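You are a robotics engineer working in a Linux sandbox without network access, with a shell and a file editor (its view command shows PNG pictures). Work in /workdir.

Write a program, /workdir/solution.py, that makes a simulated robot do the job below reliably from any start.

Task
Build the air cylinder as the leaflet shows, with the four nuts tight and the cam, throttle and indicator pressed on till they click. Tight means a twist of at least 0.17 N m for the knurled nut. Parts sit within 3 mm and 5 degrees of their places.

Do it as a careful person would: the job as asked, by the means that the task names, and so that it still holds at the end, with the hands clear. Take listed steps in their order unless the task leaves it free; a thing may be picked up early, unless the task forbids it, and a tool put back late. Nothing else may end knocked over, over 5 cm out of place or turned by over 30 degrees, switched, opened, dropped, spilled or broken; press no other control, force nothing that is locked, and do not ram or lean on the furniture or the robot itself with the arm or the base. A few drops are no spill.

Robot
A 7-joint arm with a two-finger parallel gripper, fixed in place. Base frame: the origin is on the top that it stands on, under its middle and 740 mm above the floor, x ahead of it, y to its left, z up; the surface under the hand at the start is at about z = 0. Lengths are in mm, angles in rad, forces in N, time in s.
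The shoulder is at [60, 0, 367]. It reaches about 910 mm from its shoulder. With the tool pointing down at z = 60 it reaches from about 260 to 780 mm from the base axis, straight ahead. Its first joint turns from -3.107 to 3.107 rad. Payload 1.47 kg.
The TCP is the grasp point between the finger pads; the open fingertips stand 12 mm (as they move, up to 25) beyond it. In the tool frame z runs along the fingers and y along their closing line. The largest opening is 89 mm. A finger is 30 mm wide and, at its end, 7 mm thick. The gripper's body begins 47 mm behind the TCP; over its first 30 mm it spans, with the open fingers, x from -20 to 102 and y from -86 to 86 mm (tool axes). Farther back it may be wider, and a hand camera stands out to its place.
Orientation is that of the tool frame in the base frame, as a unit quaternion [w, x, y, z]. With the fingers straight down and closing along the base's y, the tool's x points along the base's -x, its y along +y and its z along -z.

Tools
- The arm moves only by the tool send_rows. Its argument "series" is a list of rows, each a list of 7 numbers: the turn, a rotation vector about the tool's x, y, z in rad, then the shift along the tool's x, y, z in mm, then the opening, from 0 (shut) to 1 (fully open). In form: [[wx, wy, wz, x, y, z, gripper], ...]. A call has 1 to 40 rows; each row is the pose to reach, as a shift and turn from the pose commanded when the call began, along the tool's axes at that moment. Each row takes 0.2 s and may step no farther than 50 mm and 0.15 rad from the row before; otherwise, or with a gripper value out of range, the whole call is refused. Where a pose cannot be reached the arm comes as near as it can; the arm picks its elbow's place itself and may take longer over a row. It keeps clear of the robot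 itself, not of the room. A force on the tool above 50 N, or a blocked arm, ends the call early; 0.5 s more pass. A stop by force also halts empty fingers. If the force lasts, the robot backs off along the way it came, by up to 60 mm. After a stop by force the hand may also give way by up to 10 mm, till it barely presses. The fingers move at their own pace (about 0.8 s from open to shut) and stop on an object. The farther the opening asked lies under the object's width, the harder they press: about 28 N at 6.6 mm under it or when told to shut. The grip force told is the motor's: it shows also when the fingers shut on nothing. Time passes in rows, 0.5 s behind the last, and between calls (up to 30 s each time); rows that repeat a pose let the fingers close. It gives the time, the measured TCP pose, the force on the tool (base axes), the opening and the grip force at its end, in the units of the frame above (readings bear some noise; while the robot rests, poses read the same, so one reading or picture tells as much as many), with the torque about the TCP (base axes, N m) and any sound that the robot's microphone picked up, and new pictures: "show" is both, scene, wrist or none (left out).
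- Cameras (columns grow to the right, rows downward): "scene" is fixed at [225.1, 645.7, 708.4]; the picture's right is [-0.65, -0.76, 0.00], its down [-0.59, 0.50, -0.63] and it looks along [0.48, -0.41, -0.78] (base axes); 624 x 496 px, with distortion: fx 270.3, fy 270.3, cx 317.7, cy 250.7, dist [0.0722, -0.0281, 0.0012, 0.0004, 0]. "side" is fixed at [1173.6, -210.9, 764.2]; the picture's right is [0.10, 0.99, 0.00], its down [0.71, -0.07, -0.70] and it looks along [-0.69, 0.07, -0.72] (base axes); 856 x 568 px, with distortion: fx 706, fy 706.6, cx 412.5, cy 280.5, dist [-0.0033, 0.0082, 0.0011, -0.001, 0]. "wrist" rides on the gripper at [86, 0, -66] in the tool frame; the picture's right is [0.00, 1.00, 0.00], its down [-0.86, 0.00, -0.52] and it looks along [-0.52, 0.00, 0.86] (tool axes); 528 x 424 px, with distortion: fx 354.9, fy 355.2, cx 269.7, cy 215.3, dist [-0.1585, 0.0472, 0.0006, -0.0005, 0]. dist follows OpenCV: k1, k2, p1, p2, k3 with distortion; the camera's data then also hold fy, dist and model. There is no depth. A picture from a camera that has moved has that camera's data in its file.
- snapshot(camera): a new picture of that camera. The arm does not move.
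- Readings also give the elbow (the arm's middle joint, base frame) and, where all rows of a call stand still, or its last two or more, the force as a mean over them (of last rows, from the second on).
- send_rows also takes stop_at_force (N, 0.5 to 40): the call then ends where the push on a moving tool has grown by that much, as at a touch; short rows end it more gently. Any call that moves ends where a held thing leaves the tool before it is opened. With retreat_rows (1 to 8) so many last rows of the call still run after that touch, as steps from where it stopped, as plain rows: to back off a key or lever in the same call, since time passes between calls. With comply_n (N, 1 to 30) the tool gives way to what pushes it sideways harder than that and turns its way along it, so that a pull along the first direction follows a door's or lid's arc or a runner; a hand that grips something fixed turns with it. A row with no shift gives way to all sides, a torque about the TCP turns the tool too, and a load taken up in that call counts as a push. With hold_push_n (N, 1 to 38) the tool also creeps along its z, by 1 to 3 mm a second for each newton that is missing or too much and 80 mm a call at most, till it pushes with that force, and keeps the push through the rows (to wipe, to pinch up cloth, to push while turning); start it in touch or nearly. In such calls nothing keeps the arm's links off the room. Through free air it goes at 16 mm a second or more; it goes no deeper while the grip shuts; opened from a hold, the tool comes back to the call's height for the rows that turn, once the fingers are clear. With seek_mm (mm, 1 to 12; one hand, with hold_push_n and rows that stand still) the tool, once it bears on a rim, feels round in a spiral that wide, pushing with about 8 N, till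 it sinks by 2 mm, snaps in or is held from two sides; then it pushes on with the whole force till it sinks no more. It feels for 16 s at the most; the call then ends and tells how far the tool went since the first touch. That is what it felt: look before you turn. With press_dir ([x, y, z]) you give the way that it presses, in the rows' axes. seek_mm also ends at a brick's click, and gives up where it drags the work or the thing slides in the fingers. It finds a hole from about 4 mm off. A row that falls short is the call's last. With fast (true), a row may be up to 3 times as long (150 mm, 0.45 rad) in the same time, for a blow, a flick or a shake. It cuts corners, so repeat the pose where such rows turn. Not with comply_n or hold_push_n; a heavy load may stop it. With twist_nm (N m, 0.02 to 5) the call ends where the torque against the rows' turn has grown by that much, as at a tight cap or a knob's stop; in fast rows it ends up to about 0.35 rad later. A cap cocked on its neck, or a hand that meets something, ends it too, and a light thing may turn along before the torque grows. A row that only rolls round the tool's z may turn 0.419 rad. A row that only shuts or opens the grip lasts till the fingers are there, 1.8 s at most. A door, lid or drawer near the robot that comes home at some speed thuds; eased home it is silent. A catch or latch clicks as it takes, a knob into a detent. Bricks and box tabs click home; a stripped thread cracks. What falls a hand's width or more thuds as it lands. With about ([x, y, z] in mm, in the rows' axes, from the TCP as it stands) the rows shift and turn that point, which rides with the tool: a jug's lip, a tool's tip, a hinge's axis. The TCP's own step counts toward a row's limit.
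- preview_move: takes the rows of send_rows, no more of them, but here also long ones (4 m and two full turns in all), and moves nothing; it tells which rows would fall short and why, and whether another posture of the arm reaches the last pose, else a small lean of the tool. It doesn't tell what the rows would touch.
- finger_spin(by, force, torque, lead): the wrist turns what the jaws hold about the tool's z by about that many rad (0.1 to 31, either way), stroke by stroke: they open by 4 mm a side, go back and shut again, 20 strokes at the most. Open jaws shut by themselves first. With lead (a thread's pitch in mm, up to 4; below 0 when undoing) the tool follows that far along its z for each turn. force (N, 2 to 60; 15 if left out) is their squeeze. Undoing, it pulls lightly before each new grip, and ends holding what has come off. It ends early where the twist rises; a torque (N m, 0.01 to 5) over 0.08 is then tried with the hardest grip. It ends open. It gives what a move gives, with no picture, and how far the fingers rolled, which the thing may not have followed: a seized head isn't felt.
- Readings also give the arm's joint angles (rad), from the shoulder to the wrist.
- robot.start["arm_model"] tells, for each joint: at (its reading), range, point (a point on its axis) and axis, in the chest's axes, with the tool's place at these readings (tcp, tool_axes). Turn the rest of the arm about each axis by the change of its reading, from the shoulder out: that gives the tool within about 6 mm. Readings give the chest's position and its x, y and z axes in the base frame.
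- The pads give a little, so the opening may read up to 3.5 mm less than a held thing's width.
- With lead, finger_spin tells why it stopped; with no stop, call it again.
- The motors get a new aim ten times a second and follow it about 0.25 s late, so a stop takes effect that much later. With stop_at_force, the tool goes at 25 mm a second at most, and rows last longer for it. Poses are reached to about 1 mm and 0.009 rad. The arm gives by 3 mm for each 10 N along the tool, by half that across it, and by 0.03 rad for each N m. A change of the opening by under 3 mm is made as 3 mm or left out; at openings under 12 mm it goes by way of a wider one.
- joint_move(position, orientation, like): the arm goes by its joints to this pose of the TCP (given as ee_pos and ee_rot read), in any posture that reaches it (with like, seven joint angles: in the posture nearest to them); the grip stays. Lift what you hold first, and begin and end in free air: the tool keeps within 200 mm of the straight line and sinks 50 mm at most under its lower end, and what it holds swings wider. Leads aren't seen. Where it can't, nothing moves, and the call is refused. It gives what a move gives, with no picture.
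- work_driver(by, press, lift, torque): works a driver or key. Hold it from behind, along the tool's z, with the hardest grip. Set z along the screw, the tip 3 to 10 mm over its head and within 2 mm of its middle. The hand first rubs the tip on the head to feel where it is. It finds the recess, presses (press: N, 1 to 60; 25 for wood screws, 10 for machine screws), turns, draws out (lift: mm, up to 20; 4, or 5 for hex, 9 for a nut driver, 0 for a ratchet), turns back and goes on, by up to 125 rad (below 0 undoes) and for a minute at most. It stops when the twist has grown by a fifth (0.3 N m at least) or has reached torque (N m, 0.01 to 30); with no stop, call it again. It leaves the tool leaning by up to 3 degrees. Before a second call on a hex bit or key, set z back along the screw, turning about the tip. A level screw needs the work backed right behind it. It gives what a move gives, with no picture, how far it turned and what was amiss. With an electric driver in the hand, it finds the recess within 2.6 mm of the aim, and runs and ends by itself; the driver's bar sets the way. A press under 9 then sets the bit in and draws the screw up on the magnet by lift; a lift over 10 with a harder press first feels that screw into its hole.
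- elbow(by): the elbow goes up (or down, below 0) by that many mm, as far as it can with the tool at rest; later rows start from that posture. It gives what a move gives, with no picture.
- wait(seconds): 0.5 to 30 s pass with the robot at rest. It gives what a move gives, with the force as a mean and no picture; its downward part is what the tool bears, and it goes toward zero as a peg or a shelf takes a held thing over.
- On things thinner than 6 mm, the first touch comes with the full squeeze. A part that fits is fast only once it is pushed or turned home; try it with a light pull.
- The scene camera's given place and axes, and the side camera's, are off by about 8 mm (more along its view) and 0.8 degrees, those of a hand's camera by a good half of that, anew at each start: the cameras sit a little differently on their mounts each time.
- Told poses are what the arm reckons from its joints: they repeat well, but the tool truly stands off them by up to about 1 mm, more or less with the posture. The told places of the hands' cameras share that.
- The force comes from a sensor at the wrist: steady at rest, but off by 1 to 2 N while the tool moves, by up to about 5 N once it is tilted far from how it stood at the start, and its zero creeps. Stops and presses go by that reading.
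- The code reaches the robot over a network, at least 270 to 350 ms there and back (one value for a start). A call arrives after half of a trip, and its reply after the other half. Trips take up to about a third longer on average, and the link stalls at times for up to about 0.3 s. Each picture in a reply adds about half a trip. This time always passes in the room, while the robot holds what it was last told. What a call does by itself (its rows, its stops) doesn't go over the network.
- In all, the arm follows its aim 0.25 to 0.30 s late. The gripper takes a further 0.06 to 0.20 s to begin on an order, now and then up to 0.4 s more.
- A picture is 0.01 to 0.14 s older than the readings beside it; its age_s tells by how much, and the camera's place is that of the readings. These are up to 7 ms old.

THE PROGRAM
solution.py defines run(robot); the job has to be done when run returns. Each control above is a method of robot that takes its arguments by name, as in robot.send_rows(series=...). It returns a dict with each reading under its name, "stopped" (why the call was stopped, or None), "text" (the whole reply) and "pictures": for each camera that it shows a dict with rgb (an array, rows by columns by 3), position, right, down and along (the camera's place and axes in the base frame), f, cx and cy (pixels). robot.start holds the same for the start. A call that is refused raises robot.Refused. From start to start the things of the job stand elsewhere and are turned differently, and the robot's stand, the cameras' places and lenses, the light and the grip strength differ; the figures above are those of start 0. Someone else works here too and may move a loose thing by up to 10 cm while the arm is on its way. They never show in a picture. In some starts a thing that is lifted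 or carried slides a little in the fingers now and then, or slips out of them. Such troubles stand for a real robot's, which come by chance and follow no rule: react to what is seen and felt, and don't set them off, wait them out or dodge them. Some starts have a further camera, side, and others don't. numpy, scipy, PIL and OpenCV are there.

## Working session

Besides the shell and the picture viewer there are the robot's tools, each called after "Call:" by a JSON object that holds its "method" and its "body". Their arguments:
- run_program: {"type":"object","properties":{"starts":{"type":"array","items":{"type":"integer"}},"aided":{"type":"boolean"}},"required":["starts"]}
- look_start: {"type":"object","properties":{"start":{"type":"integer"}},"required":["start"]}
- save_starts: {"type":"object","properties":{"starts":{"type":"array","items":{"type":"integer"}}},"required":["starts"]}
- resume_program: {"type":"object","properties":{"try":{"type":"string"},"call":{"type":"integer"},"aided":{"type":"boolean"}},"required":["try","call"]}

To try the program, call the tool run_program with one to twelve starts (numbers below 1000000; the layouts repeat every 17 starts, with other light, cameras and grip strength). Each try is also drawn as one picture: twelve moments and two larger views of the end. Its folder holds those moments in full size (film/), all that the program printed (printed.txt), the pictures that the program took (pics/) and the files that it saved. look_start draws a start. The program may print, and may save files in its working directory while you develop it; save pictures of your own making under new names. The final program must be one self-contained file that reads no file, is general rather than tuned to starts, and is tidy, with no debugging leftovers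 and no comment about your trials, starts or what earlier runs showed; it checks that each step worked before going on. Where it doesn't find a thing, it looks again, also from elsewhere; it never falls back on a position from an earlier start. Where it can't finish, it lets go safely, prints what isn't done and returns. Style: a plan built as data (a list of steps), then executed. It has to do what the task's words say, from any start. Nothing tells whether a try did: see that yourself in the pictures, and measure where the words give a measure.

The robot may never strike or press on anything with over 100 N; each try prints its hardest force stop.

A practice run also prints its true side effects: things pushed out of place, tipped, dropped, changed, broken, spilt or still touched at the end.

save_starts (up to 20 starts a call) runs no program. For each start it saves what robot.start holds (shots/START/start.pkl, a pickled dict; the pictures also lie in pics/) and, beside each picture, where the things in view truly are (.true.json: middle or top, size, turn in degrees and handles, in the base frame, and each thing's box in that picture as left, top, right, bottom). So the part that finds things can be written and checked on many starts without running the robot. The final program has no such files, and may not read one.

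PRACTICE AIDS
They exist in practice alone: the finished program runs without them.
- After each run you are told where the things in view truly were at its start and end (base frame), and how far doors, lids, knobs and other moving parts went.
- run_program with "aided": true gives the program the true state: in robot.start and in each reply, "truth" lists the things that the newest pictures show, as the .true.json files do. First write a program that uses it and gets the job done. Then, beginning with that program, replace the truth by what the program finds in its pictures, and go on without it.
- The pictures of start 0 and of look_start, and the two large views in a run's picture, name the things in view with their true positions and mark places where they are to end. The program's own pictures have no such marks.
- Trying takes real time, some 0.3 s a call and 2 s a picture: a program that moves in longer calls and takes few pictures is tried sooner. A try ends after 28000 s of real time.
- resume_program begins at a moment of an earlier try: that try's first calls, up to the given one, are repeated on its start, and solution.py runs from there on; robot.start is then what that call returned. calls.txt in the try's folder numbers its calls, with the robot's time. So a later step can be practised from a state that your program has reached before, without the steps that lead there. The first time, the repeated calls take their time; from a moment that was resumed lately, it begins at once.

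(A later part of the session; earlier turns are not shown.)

Call:
{"method": "run_program", "body": {"starts": [255,256,257,258,260,261,263,264,265,268,269,270], "aided": true}}

```text
start 255: the program ran to its end; ended at 1542 s after 576 calls; force stops 0; side effects: none; picture: runs/027_start255/film.png
truly, at the start (base frame, mm): cylinder base middle [489.0, -360.0, 63.0], turned 133.0 degrees; cylinder barrel middle [678.0, -519.0, 35.0], turned -114.0 degrees; piston middle [350.0, -295.0, 64.0], turned -42.0 degrees; stop sleeve middle [628.0, -200.0, 10.0], turned -99.0 degrees; return spring middle [615.0, -293.0, 22.0], turned -82.0 degrees; front cap middle [726.0, -375.0, 18.0], turned 68.0 degrees; guide bush middle [568.0, -479.0, 12.0], turned -132.0 degrees; knurled nut middle [453.0, -139.0, 9.0], turned -21.0 degrees; knurled nut middle [231.0, 64.0, 9.0], turned -161.0 degrees; knurled nut middle [347.0, 47.0, 9.0], turned -86.0 degrees; knurled nut middle [363.0, -8.0, 9.0], turned 138.0 degrees; trip cam middle [291.0, -176.0, 12.0], turned 5.0 degrees; air throttle middle [434.0, -5.0, 9.0], turned -28.0 degrees; pressure indicator middle [384.0, -103.0, 8.0], turned -105.0 degrees; fitting holder middle [258.0, -95.0, 9.0], turned 135.0 degrees
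truly, at the end (base frame, mm): cylinder base middle [494.0, -365.0, 63.0], turned 128.0 degrees; cylinder barrel middle [481.0, -382.0, 68.0], turned -84.0 degrees; piston middle [482.0, -379.0, 99.0], turned -38.0 degrees; stop sleeve middle [482.0, -379.0, 61.0], turned -135.0 degrees; return spring middle [505.0, -344.0, 52.0], turned -49.0 degrees; front cap middle [644.0, -349.0, 18.0], turned 59.0 degrees; guide bush middle [568.0, -479.0, 12.0], turned -132.0 degrees; knurled nut middle [453.0, -139.0, 9.0], turned -21.0 degrees; knurled nut middle [231.0, 64.0, 9.0], turned -161.0 degrees; knurled nut middle [347.0, 47.0, 9.0], turned -86.0 degrees; knurled nut middle [363.0, -8.0, 9.0], turned 138.0 degrees; trip cam middle [291.0, -176.0, 12.0], turned 5.0 degrees; air throttle middle [434.0, -5.0, 9.0], turned -28.0 degrees; pressure indicator middle [384.0, -103.0, 8.0], turned -105.0 degrees; leaflet middle [246.0, -436.0, 133.0], turned 145.0 degrees
[41 t=113 rt=173 cpu=22] TROUBLE the barrel slipped out
[112 t=262 rt=331 cpu=27] TROUBLE the sleeve slipped out
[177 t=397 rt=464 cpu=34] TROUBLE the spring slipped out
[272 t=662 rt=785 cpu=93] TROUBLE the spring is nowhere to be seen
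[465 t=1220 rt=1485 cpu=198] TROUBLE the spring is nowhere to be seen
Gave up on 'set in: spring': the spring is nowhere to be seen.
[495 t=1283 rt=1534 cpu=201] TROUBLE the base is not where it was
[532 t=1403 rt=1747 cpu=204] TROUBLE the cap does not go in
[569 t=1526 rt=1923 cpu=208] TROUBLE the cap does not go in
Gave up on 'set in: cap': the cap does not go in.
Not done: set in: spring; set in: cap; screw on: nut; screw on: nut; screw on: nut; screw on: nut; set in: bush; press on: cam; press on: throttle; press on: indicator
calls 576 t 1542 rt 1942

start 256: the program ran to its end; ended at 1621 s after 697 calls; force stops 0; side effects: cy indicator on the floor; picture: runs/027_start256/film.png
truly, at the start (base frame, mm): cylinder base middle [484.0, 331.0, 63.0], turned -173.0 degrees; cylinder barrel middle [709.0, 207.0, 35.0], turned 38.0 degrees; piston middle [426.0, 22.0, 64.0], turned 56.0 degrees; stop sleeve middle [663.0, 282.0, 10.0], turned -167.0 degrees; return spring middle [623.0, 104.0, 22.0], turned 78.0 degrees; front cap middle [418.0, 190.0, 18.0], turned -77.0 degrees; guide bush middle [557.0, 130.0, 12.0], turned -129.0 degrees; knurled nut middle [258.0, 239.0, 9.0], turned 65.0 degrees; knurled nut middle [391.0, 352.0, 9.0], turned -97.0 degrees; knurled nut middle [278.0, 183.0, 9.0], turned 89.0 degrees; knurled nut middle [505.0, 24.0, 9.0], turned 126.0 degrees; trip cam middle [298.0, 63.0, 12.0], turned 79.0 degrees; air throttle middle [232.0, 312.0, 9.0], turned -39.0 degrees; pressure indicator middle [351.0, 315.0, 8.0], turned -95.0 degrees; fitting holder middle [200.0, 115.0, 9.0], turned -180.0 degrees
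truly, at the end (base frame, mm): cylinder base middle [484.0, 331.0, 63.0], turned -172.0 degrees; cylinder barrel middle [486.0, 315.0, 65.0], turned 29.0 degrees; piston middle [486.0, 316.0, 99.0], turned 61.0 degrees; stop sleeve middle [486.0, 316.0, 61.0], turned -174.0 degrees; return spring middle [487.0, 316.0, 73.0], turned 87.0 degrees; front cap middle [485.0, 315.0, 113.0], turned -82.0 degrees; guide bush middle [486.0, 315.0, 128.0], turned -152.0 degrees; knurled nut middle [454.0, 340.0, 127.0], turned 166.0 degrees; knurled nut middle [517.0, 292.0, 127.0], turned 19.0 degrees; knurled nut middle [462.0, 284.0, 127.0], turned 178.0 degrees; knurled nut middle [510.0, 347.0, 127.0], turned -7.0 degrees; trip cam middle [486.0, 316.0, 165.0], turned 66.0 degrees; air throttle middle [499.0, 380.0, 56.0], turned -84.0 degrees; pressure indicator middle [264.0, 582.0, -732.0], turned 44.0 degrees; leaflet middle [495.0, -135.0, 133.0], turned -176.0 degrees
[75 t=179 rt=221 cpu=29] TROUBLE the sleeve slipped out
[112 t=257 rt=303 cpu=33] TROUBLE the spring slipped out
[168 t=379 rt=444 cpu=39] TROUBLE the nut slipped out
[303 t=702 rt=815 cpu=73] TROUBLE the nut slipped out
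[350 t=802 rt=944 cpu=82] TROUBLE the nut slipped out
[397 t=905 rt=1081 cpu=90] TROUBLE the nut slipped out
[507 t=1174 rt=1456 cpu=131] TROUBLE the bush slipped out
[548 t=1264 rt=1560 cpu=139] TROUBLE the cam slipped out
[595 t=1365 rt=1707 cpu=148] TROUBLE the throttle slipped out
[653 t=1509 rt=1876 cpu=159] TROUBLE the indicator slipped out
Traceback (most recent call last):
  File "solution.py", line 1963, in run
    try: _run(ROBOT)
         ~~~~^^^^^^^
  File "solution.py", line 1896, in run
    trouble = job.perform(step)
  File "solution.py", line 1993, in perform
    trouble = _perform(self, step)
  File "solution.py", line 1844, in perform
    step.action(self, step)
    ~~~~~~~~~~~^^^^^^^^^^^^
  File "solution.py", line 1785, in press_on
    self.bring(step)
    ~~~~~~~~~~^^^^^^
  File "solution.py", line 1672, in bring
    part = self.lookout.locate(step.name)
  File "solution.py", line 1421, in locate
    self.search(part, [self.arm.look()])
    ~~~~~~~~~~~^^^^^^^^^^^^^^^^^^^^^^^^^
  File "solution.py", line 1409, in search
    self.pursue(part, self.watching(itertools.chain(views, self.views_of(last, 380, AROUND), *tour)))
    ~~~~~~~~~~~^^^^^^^^^^^^^^^^^^^^^^^^^^^^^^^^^^^^^^^^^^^^^^^^^^^^^^^^^^^^^^^^^^^^^^^^^^^^^^^^^^^^^^
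  File "solution.py", line 1390, in pursue
    for thing in self.sightings(part, views):
                 ~~~~~~~~~~~~~~^^^^^^^^^^^^^
  File "solution.py", line 1377, in sightings
    for view in views:
                ^^^^^
  File "solution.py", line 1368, in watching
    for view in views:
                ^^^^^
  File "solution.py", line 1283, in views_of
    yield self.arm.look()
          ~~~~~~~~~~~~~^^
  File "solution.py", line 903, in look
    return self.camera.view(self.robot.snapshot(camera="wrist")["pictures"]["wrist"], self.pose[:3, 3], self.gap)
                            ~~~~~~~~~~~~~~~~~~~^^^^^^^^^^^^^^^^
  File "solution.py", line 1931, in call
    if _tm.time() - s.t0 > LIMIT_S or s.n > LIMIT_CALLS: raise Watchdog()
                                                         ^^^^^^^^^^^^^^^^
<run_path>.Watchdog
calls 697 t 1621 rt 2002

start 257: the program ran to its end; ended at 1587 s after 651 calls; force stops 0; side effects: none; picture: runs/027_start257/film.png
truly, at the start (base frame, mm): cylinder base middle [455.0, -203.0, 63.0], turned 135.0 degrees; cylinder barrel middle [555.0, -7.0, 35.0], turned -27.0 degrees; piston middle [709.0, -154.0, 64.0], turned 179.0 degrees; stop sleeve middle [609.0, -215.0, 10.0], turned 23.0 degrees; return spring middle [625.0, -139.0, 22.0], turned -163.0 degrees; front cap middle [626.0, -332.0, 18.0], turned 110.0 degrees; guide bush middle [779.0, -419.0, 12.0], turned -120.0 degrees; knurled nut middle [523.0, -297.0, 9.0], turned -180.0 degrees; knurled nut middle [538.0, -78.0, 9.0], turned 170.0 degrees; knurled nut middle [498.0, 34.0, 9.0], turned -13.0 degrees; knurled nut middle [381.0, -104.0, 9.0], turned 69.0 degrees; trip cam middle [319.0, -75.0, 12.0], turned 86.0 degrees;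 air throttle middle [360.0, 90.0, 9.0], turned 111.0 degrees; pressure indicator middle [341.0, 12.0, 8.0], turned 174.0 degrees; leaflet middle [223.0, -365.0, 133.0], turned 138.0 degrees
truly, at the end (base frame, mm): cylinder base middle [452.0, -203.0, 63.0], turned 137.0 degrees; cylinder barrel middle [442.0, -213.0, 65.0], turned -68.0 degrees; piston middle [442.0, -213.0, 99.0], turned 157.0 degrees; stop sleeve middle [442.0, -213.0, 61.0], turned -24.0 degrees; return spring middle [442.0, -213.0, 73.0], turned 91.0 degrees; front cap middle [442.0, -214.0, 113.0], turned 137.0 degrees; guide bush middle [779.0, -419.0, 12.0], turned -120.0 degrees; knurled nut middle [402.0, -215.0, 127.0], turned 123.0 degrees; knurled nut middle [440.0, -174.0, 127.0], turned 27.0 degrees; knurled nut middle [481.0, -212.0, 128.0], turned 80.0 degrees; knurled nut middle [106.0, 45.0, 11.0], turned 147.0 degrees; trip cam middle [319.0, -75.0, 12.0], turned 86.0 degrees; air throttle middle [360.0, 90.0, 9.0], turned 111.0 degrees; pressure indicator middle [341.0, 12.0, 8.0], turned 174.0 degrees; leaflet middle [223.0, -365.0, 133.0], turned 138.0 degrees; fitting holder middle [258.0, -25.0, 9.0], turned 135.0 degrees
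[59 t=153 rt=200 cpu=33] TROUBLE the piston slipped out
[96 t=226 rt=286 cpu=37] TROUBLE the sleeve slipped out
[133 t=302 rt=379 cpu=41] TROUBLE the spring slipped out
[204 t=458 rt=547 cpu=48] TROUBLE the nut slipped out
[240 t=544 rt=647 cpu=61] TROUBLE the nut slipped out
[307 t=732 rt=876 cpu=102] TROUBLE there is no way to take the nut
Gave up on 'screw on: nut': there is no way to take the nut.
[366 t=891 rt=1075 cpu=125] TROUBLE the nut slipped out
[518 t=1261 rt=1586 cpu=166] TROUBLE the nut slipped out
[566 t=1378 rt=1749 cpu=191] TROUBLE the nut slipped out
Traceback (most recent call last):
  File "solution.py", line 1963, in run
    try: _run(ROBOT)
         ~~~~^^^^^^^
  File "solution.py", line 1896, in run
    trouble = job.perform(step)
  File "solution.py", line 1993, in perform
    trouble = _perform(self, step)
  File "solution.py", line 1844, in perform
    step.action(self, step)
    ~~~~~~~~~~~^^^^^^^^^^^^
  File "solution.py", line 1989, in screw_on
    self.run_down(step.at, 10, (NUT_SWING, -NUT_SWING), 0.4); self.let_go(5)
    ~~~~~~~~~~~~~^^^^^^^^^^^^^^^^^^^^^^^^^^^^^^^^^^^^^^^^^^^
  File "solution.py", line 1736, in run_down
    arm.go(self.round_nut(rod, back), 3)
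    ~~~~~~^^^^^^^^^^^^^^^^^^^^^^^^^^^^^^
  File "solution.py", line 869, in go
    return self.follow([blend(self.aim, pose, k / count) for k in range(1, count + 1)] + [pose] * rest, **options)
           ~~~~~~~~~~~^^^^^^^^^^^^^^^^^^^^^^^^^^^^^^^^^^^^^^^^^^^^^^^^^^^^^^^^^^^^^^^^^^^^^^^^^^^^^^^^^^^^^^^^^^^^
  File "solution.py", line 856, in follow
    self.command(self.robot.send_rows, series=[self.row(pose) for pose in some], **options)
    ~~~~~~~~~~~~^^^^^^^^^^^^^^^^^^^^^^^^^^^^^^^^^^^^^^^^^^^^^^^^^^^^^^^^^^^^^^^^^^^^^^^^^^^
  File "solution.py", line 842, in command
    self.read(control(**arguments))
              ~~~~~~~^^^^^^^^^^^^^
  File "solution.py", line 1931, in call
    if _tm.time() - s.t0 > LIMIT_S or s.n > LIMIT_CALLS: raise Watchdog()
                                                         ^^^^^^^^^^^^^^^^
<run_path>.Watchdog
calls 651 t 1587 rt 2002

start 258: the program ran to its end; ended at 1534 s after 631 calls; force stops 0; side effects: cy nut is still touched; picture: runs/027_start258/film.png
truly, at the start (base frame, mm): cylinder base middle [321.0, -223.0, 63.0], turned 158.0 degrees; cylinder barrel middle [486.0, -72.0, 35.0], turned 53.0 degrees; piston middle [553.0, -436.0, 64.0], turned -69.0 degrees; stop sleeve middle [602.0, -397.0, 10.0], turned 4.0 degrees; return spring middle [456.0, -273.0, 22.0], turned 143.0 degrees; front cap middle [674.0, -328.0, 18.0], turned 17.0 degrees; guide bush middle [508.0, -251.0, 12.0], turned -154.0 degrees; knurled nut middle [626.0, -198.0, 9.0], turned 26.0 degrees; knurled nut middle [298.0, -72.0, 9.0], turned -40.0 degrees; knurled nut middle [532.0, -123.0, 9.0], turned -6.0 degrees; knurled nut middle [431.0, -12.0, 9.0], turned 65.0 degrees; trip cam middle [148.0, -138.0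, 12.0], turned -153.0 degrees; air throttle middle [241.0, 29.0, 9.0], turned 129.0 degrees; pressure indicator middle [381.0, -87.0, 8.0], turned 43.0 degrees; fitting holder middle [187.0, -95.0, 9.0], turned 135.0 degrees
truly, at the end (base frame, mm): cylinder base middle [320.0, -223.0, 63.0], turned 158.0 degrees; cylinder barrel middle [315.0, -237.0, 65.0], turned 58.0 degrees; piston middle [314.0, -237.0, 99.0], turned -44.0 degrees; stop sleeve middle [314.0, -238.0, 61.0], turned 6.0 degrees; return spring middle [316.0, -238.0, 73.0], turned -109.0 degrees; front cap middle [315.0, -237.0, 113.0], turned 69.0 degrees; guide bush middle [508.0, -251.0, 12.0], turned -154.0 degrees; knurled nut middle [350.0, -222.0, 178.0], turned 31.0 degrees; knurled nut middle [336.0, -190.0, 39.0], turned -35.0 degrees; knurled nut middle [299.0, -201.0, 127.0], turned -34.0 degrees; knurled nut middle [279.0, -253.0, 127.0], turned -34.0 degrees; trip cam middle [148.0, -138.0, 12.0], turned -153.0 degrees; air throttle middle [241.0, 29.0, 9.0], turned 129.0 degrees; pressure indicator middle [281.0, 12.0, 8.0], turned -45.0 degrees; fitting holder middle [187.0, -95.0, 9.0], turned 135.0 degrees; leaflet middle [144.0, -395.0, 133.0], turned 134.0 degrees
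[39 t=104 rt=145 cpu=30] TROUBLE the barrel slipped out
[76 t=171 rt=237 cpu=34] TROUBLE the piston slipped out
[113 t=242 rt=314 cpu=38] TROUBLE the sleeve slipped out
[154 t=323 rt=412 cpu=42] TROUBLE the spring slipped out
[208 t=438 rt=526 cpu=48] TROUBLE the cap slipped out
[248 t=523 rt=640 cpu=55] TROUBLE the nut slipped out
[366 t=905 rt=1240 cpu=186] TROUBLE there is no way to take the nut
[449 t=1126 rt=1507 cpu=220] TROUBLE the nut is nowhere to be seen
Gave up on 'screw on: nut': the nut is nowhere to be seen.
[466 t=1164 rt=1538 cpu=221] TROUBLE the nut slipped out
[529 t=1299 rt=1721 cpu=231] TROUBLE the nut slipped out
[612 t=1490 rt=1948 cpu=250] TROUBLE the nut slipped out
Traceback (most recent call last):
  File "solution.py", line 1963, in run
    try: _run(ROBOT)
         ~~~~^^^^^^^
  File "solution.py", line 1896, in run
    trouble = job.perform(step)
  File "solution.py", line 1993, in perform
    trouble = _perform(self, step)
  File "solution.py", line 1844, in perform
    step.action(self, step)
    ~~~~~~~~~~~^^^^^^^^^^^^
  File "solution.py", line 1988, in screw_on
    if step not in self.table.built: self.bring(step)
                                     ~~~~~~~~~~^^^^^^
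  File "solution.py", line 1679, in bring
    self.insert(step)
    ~~~~~~~~~~~^^^^^^
  File "solution.py", line 1649, in insert
    self.feel(at(step.entry + 9))
    ~~~~~~~~~^^^^^^^^^^^^^^^^^^^^
  File "solution.py", line 1551, in feel
    free = self.arm.go(goal, step, rest=1, stop_at_force=force)
  File "solution.py", line 869, in go
    return self.follow([blend(self.aim, pose, k / count) for k in range(1, count + 1)] + [pose] * rest, **options)
           ~~~~~~~~~~~^^^^^^^^^^^^^^^^^^^^^^^^^^^^^^^^^^^^^^^^^^^^^^^^^^^^^^^^^^^^^^^^^^^^^^^^^^^^^^^^^^^^^^^^^^^^
  File "solution.py", line 856, in follow
    self.command(self.robot.send_rows, series=[self.row(pose) for pose in some], **options)
    ~~~~~~~~~~~~^^^^^^^^^^^^^^^^^^^^^^^^^^^^^^^^^^^^^^^^^^^^^^^^^^^^^^^^^^^^^^^^^^^^^^^^^^^
  File "solution.py", line 842, in command
    self.read(control(**arguments))
              ~~~~~~~^^^^^^^^^^^^^
  File "solution.py", line 1931, in call
    if _tm.time() - s.t0 > LIMIT_S or s.n > LIMIT_CALLS: raise Watchdog()
                                                         ^^^^^^^^^^^^^^^^
<run_path>.Watchdog
calls 631 t 1534 rt 2002

start 260: the program ran to its end; ended at 1502 s after 671 calls; force stops 0; side effects: none; picture: runs/027_start260/film.png
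truly, at the start (base frame, mm): cylinder base middle [428.0, -255.0, 63.0], turned 59.0 degrees; cylinder barrel middle [740.0, -285.0, 35.0], turned 150.0 degrees; piston middle [513.0, -432.0, 64.0], turned -30.0 degrees; stop sleeve middle [443.0, -418.0, 10.0], turned -43.0 degrees; return spring middle [263.0, -315.0, 22.0], turned -167.0 degrees; front cap middle [584.0, -324.0, 18.0], turned 72.0 degrees; guide bush middle [330.0, -173.0, 12.0], turned -53.0 degrees; knurled nut middle [228.0, 8.0, 9.0], turned -65.0 degrees; knurled nut middle [382.0, -99.0, 9.0], turned -127.0 degrees; knurled nut middle [409.0, 2.0, 9.0], turned 124.0 degrees; knurled nut middle [552.0, -124.0, 9.0], turned -78.0 degrees; trip cam middle [519.0, -174.0, 12.0], turned -167.0 degrees; air throttle middle [348.0, -38.0, 9.0], turned -82.0 degrees; pressure indicator middle [162.0, 18.0, 8.0], turned 136.0 degrees
truly, at the end (base frame, mm): cylinder base middle [427.0, -256.0, 63.0], turned 59.0 degrees; cylinder barrel middle [414.0, -248.0, 65.0], turned 141.0 degrees; piston middle [414.0, -248.0, 99.0], turned -22.0 degrees; stop sleeve middle [414.0, -249.0, 61.0], turned -33.0 degrees; return spring middle [415.0, -250.0, 73.0], turned -28.0 degrees; front cap middle [414.0, -248.0, 113.0], turned 59.0 degrees; guide bush middle [415.0, -248.0, 128.0], turned 20.0 degrees; knurled nut middle [424.0, -286.0, 127.0], turned 159.0 degrees; knurled nut middle [376.0, -257.0, 127.0], turned -54.0 degrees; knurled nut middle [405.0, -209.0, 127.0], turned -112.0 degrees; knurled nut middle [453.0, -238.0, 127.0], turned -21.0 degrees; trip cam middle [414.0, -248.0, 165.0], turned 173.0 degrees; air throttle middle [456.0, -299.0, 56.0], turned 39.0 degrees; pressure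 indicator middle [211.0, 22.0, 8.0], turned -104.0 degrees; fitting holder middle [187.0, -95.0, 9.0], turned 135.0 degrees
[74 t=170 rt=229 cpu=32] TROUBLE the piston slipped out
[111 t=241 rt=307 cpu=37] TROUBLE the sleeve slipped out
[148 t=316 rt=399 cpu=40] TROUBLE the spring slipped out
[242 t=522 rt=631 cpu=54] TROUBLE the nut slipped out
[288 t=618 rt=761 cpu=66] TROUBLE the nut slipped out
[335 t=717 rt=895 cpu=77] TROUBLE the nut slipped out
[383 t=819 rt=1051 cpu=88] TROUBLE the nut slipped out
[479 t=1081 rt=1467 cpu=149] TROUBLE the bush slipped out
[516 t=1157 rt=1561 cpu=157] TROUBLE the cam slipped out
[577 t=1294 rt=1788 cpu=167] TROUBLE the throttle slipped out
[636 t=1424 rt=1928 cpu=182] TROUBLE there is no way to take the indicator
[659 t=1474 rt=1974 cpu=188] TROUBLE the indicator slipped out
Traceback (most recent call last):
  File "solution.py", line 1963, in run
    try: _run(ROBOT)
         ~~~~^^^^^^^
  File "solution.py", line 1896, in run
    trouble = job.perform(step)
  File "solution.py", line 1993, in perform
    trouble = _perform(self, step)
  File "solution.py", line 1844, in perform
    step.action(self, step)
    ~~~~~~~~~~~^^^^^^^^^^^^
  File "solution.py", line 1785, in press_on
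    self.bring(step)
    ~~~~~~~~~~^^^^^^
  File "solution.py", line 1676, in bring
    if not self.take(part, move):
           ~~~~~~~~~^^^^^^^^^^^^
  File "solution.py", line 1588, in take
    if not self.lookout.spot(part, close=False):
           ~~~~~~~~~~~~~~~~~^^^^^^^^^^^^^^^^^^^
  File "solution.py", line 1428, in spot
    view, kind = self.arm.look(), part.kind
                 ~~~~~~~~~~~~~^^
  File "solution.py", line 903, in look
    return self.camera.view(self.robot.snapshot(camera="wrist")["pictures"]["wrist"], self.pose[:3, 3], self.gap)
                            ~~~~~~~~~~~~~~~~~~~^^^^^^^^^^^^^^^^
  File "solution.py", line 1931, in call
    if _tm.time() - s.t0 > LIMIT_S or s.n > LIMIT_CALLS: raise Watchdog()
                                                         ^^^^^^^^^^^^^^^^
<run_path>.Watchdog
calls 671 t 1502 rt 2005

start 261: the program ran to its end; ended at 1592 s after 709 calls; force stops 0; side effects: cy indicator is still touched; picture: runs/027_start261/film.png
truly, at the start (base frame, mm): cylinder base middle [483.0, 248.0, 63.0], turned -6.0 degrees; cylinder barrel middle [736.0, 109.0, 35.0], turned -53.0 degrees; piston middle [641.0, 211.0, 64.0], turned -49.0 degrees; stop sleeve middle [636.0, -38.0, 10.0], turned -152.0 degrees; return spring middle [826.0, 294.0, 22.0], turned -164.0 degrees; front cap middle [798.0, 11.0, 18.0], turned -20.0 degrees; guide bush middle [604.0, 329.0, 12.0], turned -104.0 degrees; knurled nut middle [637.0, 155.0, 9.0], turned 172.0 degrees; knurled nut middle [382.0, 131.0, 9.0], turned 121.0 degrees; knurled nut middle [365.0, 62.0, 9.0], turned 160.0 degrees; knurled nut middle [462.0, 119.0, 9.0], turned -36.0 degrees; trip cam middle [396.0, 8.0, 12.0], turned -116.0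 degrees; air throttle middle [220.0, 245.0, 9.0], turned -82.0 degrees; pressure indicator middle [314.0, 275.0, 8.0], turned -82.0 degrees; leaflet middle [419.0, -196.0, 133.0], turned -179.0 degrees; fitting holder middle [250.0, 65.0, 9.0], turned 180.0 degrees
truly, at the end (base frame, mm): cylinder base middle [483.0, 248.0, 63.0], turned -6.0 degrees; cylinder barrel middle [485.0, 263.0, 65.0], turned -67.0 degrees; piston middle [486.0, 263.0, 99.0], turned -75.0 degrees; stop sleeve middle [486.0, 263.0, 61.0], turned -146.0 degrees; return spring middle [486.0, 262.0, 73.0], turned 162.0 degrees; front cap middle [485.0, 263.0, 113.0], turned -6.0 degrees; guide bush middle [486.0, 263.0, 128.0], turned -119.0 degrees; knurled nut middle [510.0, 232.0, 127.0], turned -43.0 degrees; knurled nut middle [454.0, 238.0, 127.0], turned -55.0 degrees; knurled nut middle [516.0, 288.0, 127.0], turned 175.0 degrees; knurled nut middle [460.0, 294.0, 127.0], turned 52.0 degrees; trip cam middle [486.0, 263.0, 165.0], turned -25.0 degrees; air throttle middle [457.0, 203.0, 56.0], turned -46.0 degrees; pressure indicator middle [500.0, 199.0, 74.0], turned 132.0 degrees; fitting holder middle [250.0, 65.0, 9.0], turned 180.0 degrees; leaflet middle [419.0, -196.0, 133.0], turned -179.0 degrees
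[87 t=185 rt=234 cpu=19] TROUBLE the sleeve slipped out
[124 t=263 rt=314 cpu=24] TROUBLE the spring slipped out
[209 t=440 rt=512 cpu=33] TROUBLE the nut slipped out
[280 t=588 rt=693 cpu=52] TROUBLE the nut slipped out
[316 t=698 rt=866 cpu=86] TROUBLE the nut slipped out
[382 t=834 rt=1038 cpu=99] TROUBLE the nut slipped out
[533 t=1189 rt=1509 cpu=143] TROUBLE the bush slipped out
[572 t=1272 rt=1621 cpu=152] TROUBLE the cam slipped out
[643 t=1430 rt=1795 cpu=171] TROUBLE the throttle slipped out
[688 t=1546 rt=1931 cpu=179] TROUBLE the indicator slipped out
Traceback (most recent call last):
  File "solution.py", line 1963, in run
    try: _run(ROBOT)
         ~~~~^^^^^^^
  File "solution.py", line 1896, in run
    trouble = job.perform(step)
  File "solution.py", line 1993, in perform
    trouble = _perform(self, step)
  File "solution.py", line 1844, in perform
    step.action(self, step)
    ~~~~~~~~~~~^^^^^^^^^^^^
  File "solution.py", line 1785, in press_on
    self.bring(step)
    ~~~~~~~~~~^^^^^^
  File "solution.py", line 1679, in bring
    self.insert(step)
    ~~~~~~~~~~~^^^^^^
  File "solution.py", line 1654, in insert
    if self.feel(at(step.entry + 2.5), 5, 4):
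       ~~~~~~~~~^^^^^^^^^^^^^^^^^^^^^^^^^^^^
  File "solution.py", line 1551, in feel
    free = self.arm.go(goal, step, rest=1, stop_at_force=force)
  File "solution.py", line 869, in go
    return self.follow([blend(self.aim, pose, k / count) for k in range(1, count + 1)] + [pose] * rest, **options)
           ~~~~~~~~~~~^^^^^^^^^^^^^^^^^^^^^^^^^^^^^^^^^^^^^^^^^^^^^^^^^^^^^^^^^^^^^^^^^^^^^^^^^^^^^^^^^^^^^^^^^^^^
  File "solution.py", line 856, in follow
    self.command(self.robot.send_rows, series=[self.row(pose) for pose in some], **options)
    ~~~~~~~~~~~~^^^^^^^^^^^^^^^^^^^^^^^^^^^^^^^^^^^^^^^^^^^^^^^^^^^^^^^^^^^^^^^^^^^^^^^^^^^
  File "solution.py", line 842, in command
    self.read(control(**arguments))
              ~~~~~~~^^^^^^^^^^^^^
  File "solution.py", line 1931, in call
    if _tm.time() - s.t0 > LIMIT_S or s.n > LIMIT_CALLS: raise Watchdog()
                                                         ^^^^^^^^^^^^^^^^
<run_path>.Watchdog
calls 709 t 1591 rt 2002

start 263: the program ran to its end; ended at 1613 s after 687 calls; force stops 0; side effects: none; picture: runs/027_start263/film.png
truly, at the start (base frame, mm): cylinder base middle [472.0, 34.0, 63.0], turned 176.0 degrees; cylinder barrel middle [777.0, -19.0, 35.0], turned 66.0 degrees; piston middle [645.0, 170.0, 64.0], turned 124.0 degrees; stop sleeve middle [745.0, -107.0, 10.0], turned 0.0 degrees; return spring middle [542.0, -85.0, 22.0], turned -154.0 degrees; front cap middle [842.0, 169.0, 18.0], turned -93.0 degrees; guide bush middle [594.0, 79.0, 12.0], turned 74.0 degrees; knurled nut middle [516.0, 226.0, 9.0], turned 23.0 degrees; knurled nut middle [370.0, 18.0, 9.0], turned -151.0 degrees; knurled nut middle [459.0, 160.0, 9.0], turned 7.0 degrees; knurled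 nut middle [583.0, 36.0, 9.0], turned 34.0 degrees; trip cam middle [296.0, 182.0, 12.0], turned 138.0 degrees; air throttle middle [240.0, 205.0, 9.0], turned -158.0 degrees; pressure indicator middle [354.0, -72.0, 8.0], turned 137.0 degrees; fitting holder middle [250.0, -35.0, 9.0], turned -180.0 degrees
truly, at the end (base frame, mm): cylinder base middle [472.0, 34.0, 63.0], turned 176.0 degrees; cylinder barrel middle [471.0, 19.0, 65.0], turned 64.0 degrees; piston middle [471.0, 20.0, 99.0], turned 24.0 degrees; stop sleeve middle [472.0, 20.0, 61.0], turned -17.0 degrees; return spring middle [472.0, 20.0, 73.0], turned 37.0 degrees; front cap middle [470.0, 19.0, 113.0], turned -94.0 degrees; guide bush middle [471.0, 20.0, 128.0], turned 98.0 degrees; knurled nut middle [501.0, 45.0, 127.0], turned -55.0 degrees; knurled nut middle [445.0, 49.0, 127.0], turned 53.0 degrees; knurled nut middle [441.0, -7.0, 127.0], turned 128.0 degrees; knurled nut middle [497.0, -10.0, 127.0], turned 114.0 degrees; trip cam middle [471.0, 20.0, 165.0], turned 95.0 degrees; air throttle middle [240.0, 205.0, 9.0], turned -158.0 degrees; pressure indicator middle [354.0, -72.0, 8.0], turned 137.0 degrees; fitting holder middle [250.0, -35.0, 9.0], turned -180.0 degrees; leaflet middle [334.0, -247.0, 133.0], turned -176.0 degrees
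[70 t=152 rt=187 cpu=19] TROUBLE the piston slipped out
[127 t=270 rt=312 cpu=25] TROUBLE the sleeve slipped out
[170 t=357 rt=412 cpu=30] TROUBLE the spring slipped out
[254 t=552 rt=640 cpu=43] TROUBLE the nut slipped out
[288 t=634 rt=723 cpu=53] TROUBLE the nut slipped out
[334 t=738 rt=853 cpu=61] TROUBLE the nut slipped out
[428 t=941 rt=1109 cpu=78] TROUBLE the nut slipped out
[463 t=1028 rt=1227 cpu=97] TROUBLE the nut slipped out
[555 t=1233 rt=1455 cpu=120] TROUBLE the bush slipped out
[592 t=1313 rt=1562 cpu=129] TROUBLE the cam slipped out
Traceback (most recent call last):
  File "solution.py", line 1963, in run
    try: _run(ROBOT)
         ~~~~^^^^^^^
  File "solution.py", line 1896, in run
    trouble = job.perform(step)
  File "solution.py", line 1993, in perform
    trouble = _perform(self, step)
  File "solution.py", line 1844, in perform
    step.action(self, step)
    ~~~~~~~~~~~^^^^^^^^^^^^
  File "solution.py", line 1797, in press_on
    arm.go(raised(touch, 2), 3)
    ~~~~~~^^^^^^^^^^^^^^^^^^^^^
  File "solution.py", line 869, in go
    return self.follow([blend(self.aim, pose, k / count) for k in range(1, count + 1)] + [pose] * rest, **options)
           ~~~~~~~~~~~^^^^^^^^^^^^^^^^^^^^^^^^^^^^^^^^^^^^^^^^^^^^^^^^^^^^^^^^^^^^^^^^^^^^^^^^^^^^^^^^^^^^^^^^^^^^
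  File "solution.py", line 856, in follow
    self.command(self.robot.send_rows, series=[self.row(pose) for pose in some], **options)
    ~~~~~~~~~~~~^^^^^^^^^^^^^^^^^^^^^^^^^^^^^^^^^^^^^^^^^^^^^^^^^^^^^^^^^^^^^^^^^^^^^^^^^^^
  File "solution.py", line 842, in command
    self.read(control(**arguments))
              ~~~~~~~^^^^^^^^^^^^^
  File "solution.py", line 1931, in call
    if _tm.time() - s.t0 > LIMIT_S or s.n > LIMIT_CALLS: raise Watchdog()
                                                         ^^^^^^^^^^^^^^^^
<run_path>.Watchdog
calls 687 t 1613 rt 2001

start 264: the program ran to its end; ended at 1617 s after 704 calls; force stops 0; side effects: cy indicator on the floor; picture: runs/027_start264/film.png
truly, at the start (base frame, mm): cylinder base middle [536.0, -134.0, 63.0], turned 111.0 degrees; cylinder barrel middle [799.0, -368.0, 35.0], turned -81.0 degrees; piston middle [507.0, -382.0, 64.0], turned -151.0 degrees; stop sleeve middle [685.0, -214.0, 10.0], turned -27.0 degrees; return spring middle [571.0, -272.0, 22.0], turned -28.0 degrees; front cap middle [790.0, -241.0, 18.0], turned -42.0 degrees; guide bush middle [613.0, -328.0, 12.0], turned -43.0 degrees; knurled nut middle [407.0, 5.0, 9.0], turned 154.0 degrees; knurled nut middle [460.0, -17.0, 9.0], turned -77.0 degrees; knurled nut middle [365.0, 97.0, 9.0], turned -133.0 degrees; knurled nut middle [343.0, 166.0, 9.0], turned -113.0 degrees; trip cam middle [531.0, 41.0, 12.0], turned -118.0 degrees; air throttle middle [370.0, -168.0, 9.0], turned -133.0 degrees; pressure indicator middle [467.0, -313.0, 8.0], turned 134.0 degrees
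truly, at the end (base frame, mm): cylinder base middle [535.0, -134.0, 63.0], turned 111.0 degrees; cylinder barrel middle [521.0, -140.0, 65.0], turned -41.0 degrees; piston middle [522.0, -140.0, 99.0], turned -59.0 degrees; stop sleeve middle [522.0, -140.0, 61.0], turned -77.0 degrees; return spring middle [522.0, -139.0, 73.0], turned 107.0 degrees; front cap middle [521.0, -140.0, 113.0], turned 21.0 degrees; guide bush middle [522.0, -140.0, 128.0], turned 39.0 degrees; knurled nut middle [537.0, -103.0, 127.0], turned -28.0 degrees; knurled nut middle [505.0, -176.0, 127.0], turned 94.0 degrees; knurled nut middle [485.0, -124.0, 127.0], turned 92.0 degrees; knurled nut middle [558.0, -156.0, 127.0], turned 37.0 degrees; trip cam middle [522.0, -140.0, 165.0], turned 139.0 degrees; air throttle middle [587.0, -138.0, 56.0], turned -86.0 degrees; pressure indicator middle [1488.0, 7.0, -732.0], turned -130.0 degrees; leaflet middle [223.0, -363.0, 133.0], turned 129.0 degrees; fitting holder middle [293.0, -60.0, 9.0], turned 135.0 degrees
[56 t=148 rt=208 cpu=39] TROUBLE the barrel slipped out
[112 t=260 rt=330 cpu=42] TROUBLE the piston slipped out
[149 t=338 rt=408 cpu=47] TROUBLE the sleeve slipped out
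[166 t=366 rt=440 cpu=52] TROUBLE there is no way to take the sleeve
[231 t=508 rt=594 cpu=61] TROUBLE the spring slipped out
[316 t=705 rt=808 cpu=74] TROUBLE the nut slipped out
[364 t=814 rt=969 cpu=86] TROUBLE the nut slipped out
[410 t=914 rt=1102 cpu=96] TROUBLE the nut slipped out
[488 t=1113 rt=1370 cpu=123] TROUBLE the nut slipped out
[534 t=1216 rt=1492 cpu=129] TROUBLE the bush slipped out
[571 t=1297 rt=1594 cpu=138] TROUBLE the cam slipped out
[636 t=1433 rt=1770 cpu=148] TROUBLE the throttle slipped out
Traceback (most recent call last):
  File "solution.py", line 1963, in run
    try: _run(ROBOT)
         ~~~~^^^^^^^
  File "solution.py", line 1896, in run
    trouble = job.perform(step)
  File "solution.py", line 1993, in perform
    trouble = _perform(self, step)
  File "solution.py", line 1844, in perform
    step.action(self, step)
    ~~~~~~~~~~~^^^^^^^^^^^^
  File "solution.py", line 1785, in press_on
    self.bring(step)
    ~~~~~~~~~~^^^^^^
  File "solution.py", line 1672, in bring
    part = self.lookout.locate(step.name)
  File "solution.py", line 1421, in locate
    self.search(part, [self.arm.look()])
    ~~~~~~~~~~~^^^^^^^^^^^^^^^^^^^^^^^^^
  File "solution.py", line 1409, in search
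    self.pursue(part, self.watching(itertools.chain(views, self.views_of(last, 380, AROUND), *tour)))
    ~~~~~~~~~~~^^^^^^^^^^^^^^^^^^^^^^^^^^^^^^^^^^^^^^^^^^^^^^^^^^^^^^^^^^^^^^^^^^^^^^^^^^^^^^^^^^^^^^
  File "solution.py", line 1390, in pursue
    for thing in self.sightings(part, views):
                 ~~~~~~~~~~~~~~^^^^^^^^^^^^^
  File "solution.py", line 1377, in sightings
    for view in views:
                ^^^^^
  File "solution.py", line 1368, in watching
    for view in views:
                ^^^^^
  File "solution.py", line 1283, in views_of
    yield self.arm.look()
          ~~~~~~~~~~~~~^^
  File "solution.py", line 903, in look
    return self.camera.view(self.robot.snapshot(camera="wrist")["pictures"]["wrist"], self.pose[:3, 3], self.gap)
                            ~~~~~~~~~~~~~~~~~~~^^^^^^^^^^^^^^^^
  File "solution.py", line 1931, in call
    if _tm.time() - s.t0 > LIMIT_S or s.n > LIMIT_CALLS: raise Watchdog()
                                                         ^^^^^^^^^^^^^^^^
<run_path>.Watchdog
calls 704 t 1617 rt 2002

start 265: the program ran to its end; ended at 1539 s after 672 calls; force stops 0; side effects: none; picture: runs/027_start265/film.png
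truly, at the start (base frame, mm): cylinder base middle [332.0, -304.0, 63.0], turned -82.0 degrees; cylinder barrel middle [624.0, -478.0, 35.0], turned 108.0 degrees; piston middle [477.0, -439.0, 64.0], turned 14.0 degrees; stop sleeve middle [505.0, -495.0, 10.0], turned 58.0 degrees; return spring middle [588.0, -277.0, 22.0], turned -48.0 degrees; front cap middle [718.0, -406.0, 18.0], turned -110.0 degrees; guide bush middle [623.0, -571.0, 12.0], turned -14.0 degrees; knurled nut middle [274.0, -160.0, 9.0], turned -128.0 degrees; knurled nut middle [294.0, -99.0, 9.0], turned 118.0 degrees; knurled nut middle [351.0, -2.0, 9.0], turned -102.0 degrees; knurled nut middle [248.0, 11.0, 9.0], turned 84.0 degrees; trip cam middle [370.0, -144.0, 12.0], turned -158.0 degrees; air throttle middle [456.0, -240.0, 9.0], turned 144.0 degrees; pressure indicator middle [168.0, -234.0, 8.0], turned 81.0 degrees; fitting holder middle [187.0, -166.0, 9.0], turned 135.0 degrees; leaflet middle [148.0, -464.0, 133.0], turned 135.0 degrees
truly, at the end (base frame, mm): cylinder base middle [332.0, -304.0, 63.0], turned -82.0 degrees; cylinder barrel middle [347.0, -302.0, 65.0], turned 67.0 degrees; piston middle [347.0, -302.0, 99.0], turned -22.0 degrees; stop sleeve middle [347.0, -302.0, 61.0], turned 27.0 degrees; return spring middle [348.0, -303.0, 73.0], turned -106.0 degrees; front cap middle [347.0, -302.0, 113.0], turned -172.0 degrees; guide bush middle [348.0, -303.0, 128.0], turned 133.0 degrees; knurled nut middle [371.0, -270.0, 127.0], turned -43.0 degrees; knurled nut middle [323.0, -333.0, 127.0], turned -178.0 degrees; knurled nut middle [379.0, -326.0, 127.0], turned 107.0 degrees; knurled nut middle [315.0, -278.0, 127.0], turned 140.0 degrees;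 trip cam middle [347.0, -302.0, 165.0], turned 120.0 degrees; air throttle middle [283.0, -289.0, 56.0], turned -116.0 degrees; pressure indicator middle [289.0, -332.0, 53.0], turned -177.0 degrees; leaflet middle [148.0, -464.0, 133.0], turned 135.0 degrees; fitting holder middle [187.0, -166.0, 9.0], turned 135.0 degrees
[89 t=195 rt=242 cpu=17] TROUBLE the sleeve slipped out
[142 t=305 rt=361 cpu=23] TROUBLE the spring slipped out
[211 t=455 rt=530 cpu=32] TROUBLE the nut slipped out
[263 t=570 rt=658 cpu=39] TROUBLE the nut slipped out
[311 t=681 rt=785 cpu=50] TROUBLE the nut slipped out
[374 t=828 rt=979 cpu=66] TROUBLE the nut slipped out
[420 t=927 rt=1106 cpu=73] TROUBLE the bush slipped out
[494 t=1100 rt=1314 cpu=87] TROUBLE the cam slipped out
[541 t=1210 rt=1488 cpu=95] TROUBLE the throttle slipped out
[601 t=1358 rt=1662 cpu=107] TROUBLE the indicator slipped out
[656 t=1498 rt=1815 cpu=116] TROUBLE the indicator does not click
The air cylinder is built.
calls 672 t 1538 rt 1856

start 268: the program ran to its end; ended at 1539 s after 584 calls; force stops 0; side effects: cy nut on the floor; picture: runs/027_start268/film.png
truly, at the start (base frame, mm): cylinder base middle [420.0, -308.0, 63.0], turned -64.0 degrees; cylinder barrel middle [562.0, -266.0, 35.0], turned -62.0 degrees; piston middle [488.0, -481.0, 64.0], turned 76.0 degrees; stop sleeve middle [258.0, -210.0, 10.0], turned -120.0 degrees; return spring middle [247.0, -321.0, 22.0], turned -148.0 degrees; front cap middle [642.0, -328.0, 18.0], turned -3.0 degrees; guide bush middle [333.0, -411.0, 12.0], turned -12.0 degrees; knurled nut middle [459.0, -158.0, 9.0], turned -33.0 degrees; knurled nut middle [522.0, -139.0, 9.0], turned 157.0 degrees; knurled nut middle [335.0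, -182.0, 9.0], turned 23.0 degrees; knurled nut middle [343.0, -10.0, 9.0], turned -52.0 degrees; trip cam middle [334.0, -82.0, 12.0], turned 26.0 degrees; air throttle middle [377.0, -140.0, 9.0], turned -105.0 degrees; pressure indicator middle [412.0, -49.0, 8.0], turned -178.0 degrees; fitting holder middle [187.0, -166.0, 9.0], turned 135.0 degrees
truly, at the end (base frame, mm): cylinder base middle [420.0, -307.0, 63.0], turned -64.0 degrees; cylinder barrel middle [433.0, -301.0, 65.0], turned -99.0 degrees; piston middle [434.0, -302.0, 99.0], turned 58.0 degrees; stop sleeve middle [434.0, -301.0, 61.0], turned -95.0 degrees; return spring middle [434.0, -303.0, 73.0], turned 36.0 degrees; front cap middle [433.0, -301.0, 113.0], turned -64.0 degrees; guide bush middle [333.0, -411.0, 12.0], turned -12.0 degrees; knurled nut middle [446.0, -263.0, 127.0], turned 79.0 degrees; knurled nut middle [471.0, -314.0, 127.0], turned 179.0 degrees; knurled nut middle [115.0, 281.0, -729.0], turned -121.0 degrees; knurled nut middle [410.0, -115.0, 11.0], turned -42.0 degrees; trip cam middle [334.0, -82.0, 12.0], turned 26.0 degrees; air throttle middle [379.0, -140.0, 9.0], turned -15.0 degrees; pressure indicator middle [412.0, -49.0, 8.0], turned -178.0 degrees; fitting holder middle [187.0, -166.0, 9.0], turned 135.0 degrees
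[58 t=133 rt=200 cpu=25] TROUBLE the piston slipped out
[95 t=206 rt=284 cpu=29] TROUBLE the sleeve slipped out
[150 t=321 rt=408 cpu=35] TROUBLE the spring slipped out
[236 t=520 rt=627 cpu=46] TROUBLE the nut slipped out
[286 t=628 rt=754 cpu=55] TROUBLE the nut slipped out
[379 t=945 rt=1259 cpu=188] TROUBLE the nut is nowhere to be seen
[472 t=1279 rt=1713 cpu=321] TROUBLE there is no way to take the nut
Gave up on 'screw on: nut': there is no way to take the nut.
[487 t=1325 rt=1746 cpu=323] TROUBLE the nut slipped out
[554 t=1463 rt=1906 cpu=337] TROUBLE the nut slipped out
Traceback (most recent call last):
  File "solution.py", line 1963, in run
    try: _run(ROBOT)
         ~~~~^^^^^^^
  File "solution.py", line 1896, in run
    trouble = job.perform(step)
  File "solution.py", line 1993, in perform
    trouble = _perform(self, step)
  File "solution.py", line 1844, in perform
    step.action(self, step)
    ~~~~~~~~~~~^^^^^^^^^^^^
  File "solution.py", line 1988, in screw_on
    if step not in self.table.built: self.bring(step)
                                     ~~~~~~~~~~^^^^^^
  File "solution.py", line 1676, in bring
    if not self.take(part, move):
           ~~~~~~~~~^^^^^^^^^^^^
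  File "solution.py", line 1597, in take
    if not part.lost and self.lookout.spot(part, close=True) and self.lift(part, move):
                                                                 ~~~~~~~~~^^^^^^^^^^^^
  File "solution.py", line 1610, in lift
    arm.jaws(0)
    ~~~~~~~~^^^
  File "solution.py", line 877, in jaws
    self.follow([self.aim] * 2, opening)
    ~~~~~~~~~~~^^^^^^^^^^^^^^^^^^^^^^^^^
  File "solution.py", line 856, in follow
    self.command(self.robot.send_rows, series=[self.row(pose) for pose in some], **options)
    ~~~~~~~~~~~~^^^^^^^^^^^^^^^^^^^^^^^^^^^^^^^^^^^^^^^^^^^^^^^^^^^^^^^^^^^^^^^^^^^^^^^^^^^
  File "solution.py", line 842, in command
    self.read(control(**arguments))
              ~~~~~~~^^^^^^^^^^^^^
  File "solution.py", line 1931, in call
    if _tm.time() - s.t0 > LIMIT_S or s.n > LIMIT_CALLS: raise Watchdog()
                                                         ^^^^^^^^^^^^^^^^
<run_path>.Watchdog
calls 584 t 1538 rt 2000

start 269: the program ran to its end; ended at 1554 s after 622 calls; force stops 0; side effects: cy cam is still touched; picture: runs/027_start269/film.png
truly, at the start (base frame, mm): cylinder base middle [538.0, 158.0, 63.0], turned -173.0 degrees; cylinder barrel middle [631.0, 305.0, 35.0], turned -65.0 degrees; piston middle [908.0, 207.0, 64.0], turned -17.0 degrees; stop sleeve middle [666.0, 124.0, 10.0], turned 28.0 degrees; return spring middle [774.0, 7.0, 22.0], turned -22.0 degrees; front cap middle [726.0, 233.0, 18.0], turned -96.0 degrees; guide bush middle [795.0, -55.0, 12.0], turned -24.0 degrees; knurled nut middle [199.0, 152.0, 9.0], turned -141.0 degrees; knurled nut middle [403.0, 136.0, 9.0], turned 105.0 degrees; knurled nut middle [335.0, 213.0, 9.0], turned -40.0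 degrees; knurled nut middle [346.0, 319.0, 9.0], turned 62.0 degrees; trip cam middle [313.0, 124.0, 12.0], turned -156.0 degrees; air throttle middle [417.0, 202.0, 9.0], turned -147.0 degrees; pressure indicator middle [183.0, 231.0, 8.0], turned -167.0 degrees; leaflet middle [395.0, -141.0, 133.0], turned 165.0 degrees; fitting holder middle [250.0, 65.0, 9.0], turned 180.0 degrees
truly, at the end (base frame, mm): cylinder base middle [538.0, 158.0, 63.0], turned -173.0 degrees; cylinder barrel middle [541.0, 143.0, 65.0], turned -87.0 degrees; piston middle [541.0, 142.0, 99.0], turned -64.0 degrees; stop sleeve middle [540.0, 142.0, 61.0], turned 4.0 degrees; return spring middle [542.0, 143.0, 73.0], turned -93.0 degrees; front cap middle [541.0, 142.0, 113.0], turned -83.0 degrees; guide bush middle [541.0, 142.0, 128.0], turned 5.0 degrees; knurled nut middle [565.0, 174.0, 127.0], turned -38.0 degrees; knurled nut middle [455.0, 351.0, 9.0], turned -109.0 degrees; knurled nut middle [410.0, -35.0, 11.0], turned 73.0 degrees; knurled nut middle [516.0, 112.0, 127.0], turned -120.0 degrees; trip cam middle [313.0, 124.0, 19.0], turned -156.0 degrees; air throttle middle [347.0, 282.0, 9.0], turned -48.0 degrees; pressure indicator middle [183.0, 231.0, 8.0], turned -167.0 degrees; fitting holder middle [250.0, 65.0, 9.0], turned 180.0 degrees; leaflet middle [395.0, -141.0, 133.0], turned 165.0 degrees
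 out
[140 t=311 rt=360 cpu=30] TROUBLE the spring slipped out
[212 t=467 rt=537 cpu=37] TROUBLE the nut slipped out
[312 t=802 rt=1054 cpu=151] TROUBLE the nut slipped out
[355 t=923 rt=1236 cpu=193] TROUBLE there is no way to take the nut
Gave up on 'screw on: nut': there is no way to take the nut.
[366 t=946 rt=1264 cpu=199] TROUBLE there is no way to take the nut
[377 t=968 rt=1291 cpu=204] TROUBLE there is no way to take the nut
[388 t=990 rt=1319 cpu=211] TROUBLE there is no way to take the nut
Gave up on 'screw on: nut': there is no way to take the nut.
[403 t=1027 rt=1351 cpu=212] TROUBLE the nut slipped out
[480 t=1213 rt=1575 cpu=231] TROUBLE the nut slipped out
[573 t=1450 rt=1848 cpu=264] TROUBLE the bush slipped out
Traceback (most recent call last):
  File "solution.py", line 1963, in run
    try: _run(ROBOT)
         ~~~~^^^^^^^
  File "solution.py", line 1896, in run
    trouble = job.perform(step)
  File "solution.py", line 1993, in perform
    trouble = _perform(self, step)
  File "solution.py", line 1844, in perform
    step.action(self, step)
    ~~~~~~~~~~~^^^^^^^^^^^^
  File "solution.py", line 1785, in press_on
    self.bring(step)
    ~~~~~~~~~~^^^^^^
  File "solution.py", line 1676, in bring
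    if not self.take(part, move):
           ~~~~~~~~~^^^^^^^^^^^^
  File "solution.py", line 1597, in take
    if not part.lost and self.lookout.spot(part, close=True) and self.lift(part, move):
                                                                 ~~~~~~~~~^^^^^^^^^^^^
  File "solution.py", line 1615, in lift
    self.check(arm.go(raised(move.entry, 22), 8))
               ~~~~~~^^^^^^^^^^^^^^^^^^^^^^^^^^^
  File "solution.py", line 869, in go
    return self.follow([blend(self.aim, pose, k / count) for k in range(1, count + 1)] + [pose] * rest, **options)
           ~~~~~~~~~~~^^^^^^^^^^^^^^^^^^^^^^^^^^^^^^^^^^^^^^^^^^^^^^^^^^^^^^^^^^^^^^^^^^^^^^^^^^^^^^^^^^^^^^^^^^^^
  File "solution.py", line 856, in follow
    self.command(self.robot.send_rows, series=[self.row(pose) for pose in some], **options)
    ~~~~~~~~~~~~^^^^^^^^^^^^^^^^^^^^^^^^^^^^^^^^^^^^^^^^^^^^^^^^^^^^^^^^^^^^^^^^^^^^^^^^^^^
  File "solution.py", line 842, in command
    self.read(control(**arguments))
              ~~~~~~~^^^^^^^^^^^^^
  File "solution.py", line 1931, in call
    if _tm.time() - s.t0 > LIMIT_S or s.n > LIMIT_CALLS: raise Watchdog()
                                                         ^^^^^^^^^^^^^^^^
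<run_path>.Watchdog
calls 622 t 1554 rt 2001

start 270: the program ran to its end; ended at 1618 s after 698 calls; force stops 0; side effects: cy cam is still touched; picture: runs/027_start270/film.png
truly, at the start (base frame, mm): cylinder base middle [404.0, -318.0, 63.0], turned 130.0 degrees; cylinder barrel middle [484.0, -502.0, 35.0], turned 12.0 degrees; piston middle [611.0, -440.0, 64.0], turned 48.0 degrees; stop sleeve middle [583.0, -226.0, 10.0], turned 25.0 degrees; return spring middle [300.0, -402.0, 22.0], turned 135.0 degrees; front cap middle [729.0, -423.0, 18.0], turned -34.0 degrees; guide bush middle [286.0, -144.0, 12.0], turned 18.0 degrees; knurled nut middle [232.0, -83.0, 9.0], turned -141.0 degrees; knurled nut middle [416.0, -32.0, 9.0], turned 112.0 degrees; knurled nut middle [350.0, -170.0, 9.0], turned -22.0 degrees; knurled nut middle [404.0, -127.0, 9.0], turned -70.0 degrees; trip cam middle [301.0, -290.0, 12.0], turned 10.0 degrees; air throttle middle [298.0, -52.0, 9.0], turned 82.0 degrees; pressure indicator middle [331.0, -231.0, 8.0], turned 85.0 degrees; leaflet middle [247.0, -556.0, 133.0], turned 133.0 degrees; fitting holder middle [187.0, -166.0, 9.0], turned 135.0 degrees
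truly, at the end (base frame, mm): cylinder base middle [403.0, -318.0, 63.0], turned 130.0 degrees; cylinder barrel middle [392.0, -328.0, 65.0], turned 12.0 degrees; piston middle [392.0, -328.0, 99.0], turned 36.0 degrees; stop sleeve middle [392.0, -329.0, 61.0], turned -10.0 degrees; return spring middle [391.0, -329.0, 73.0], turned -157.0 degrees; front cap middle [391.0, -328.0, 113.0], turned -50.0 degrees; guide bush middle [392.0, -328.0, 128.0], turned 130.0 degrees; knurled nut middle [352.0, -325.0, 127.0], turned -6.0 degrees; knurled nut middle [431.0, -332.0, 127.0], turned -158.0 degrees; knurled nut middle [388.0, -368.0, 127.0], turned -8.0 degrees; knurled nut middle [395.0, -289.0, 127.0], turned 92.0 degrees; trip cam middle [399.0, -483.0, 37.0], turned -87.0 degrees; air throttle middle [273.0, -34.0, 9.0], turned -35.0 degrees; pressure indicator middle [-201.0, -293.0, 8.0], turned -173.0 degrees; leaflet middle [247.0, -556.0, 133.0], turned 133.0 degrees; fitting holder middle [187.0, -166.0, 9.0], turned 135.0 degrees
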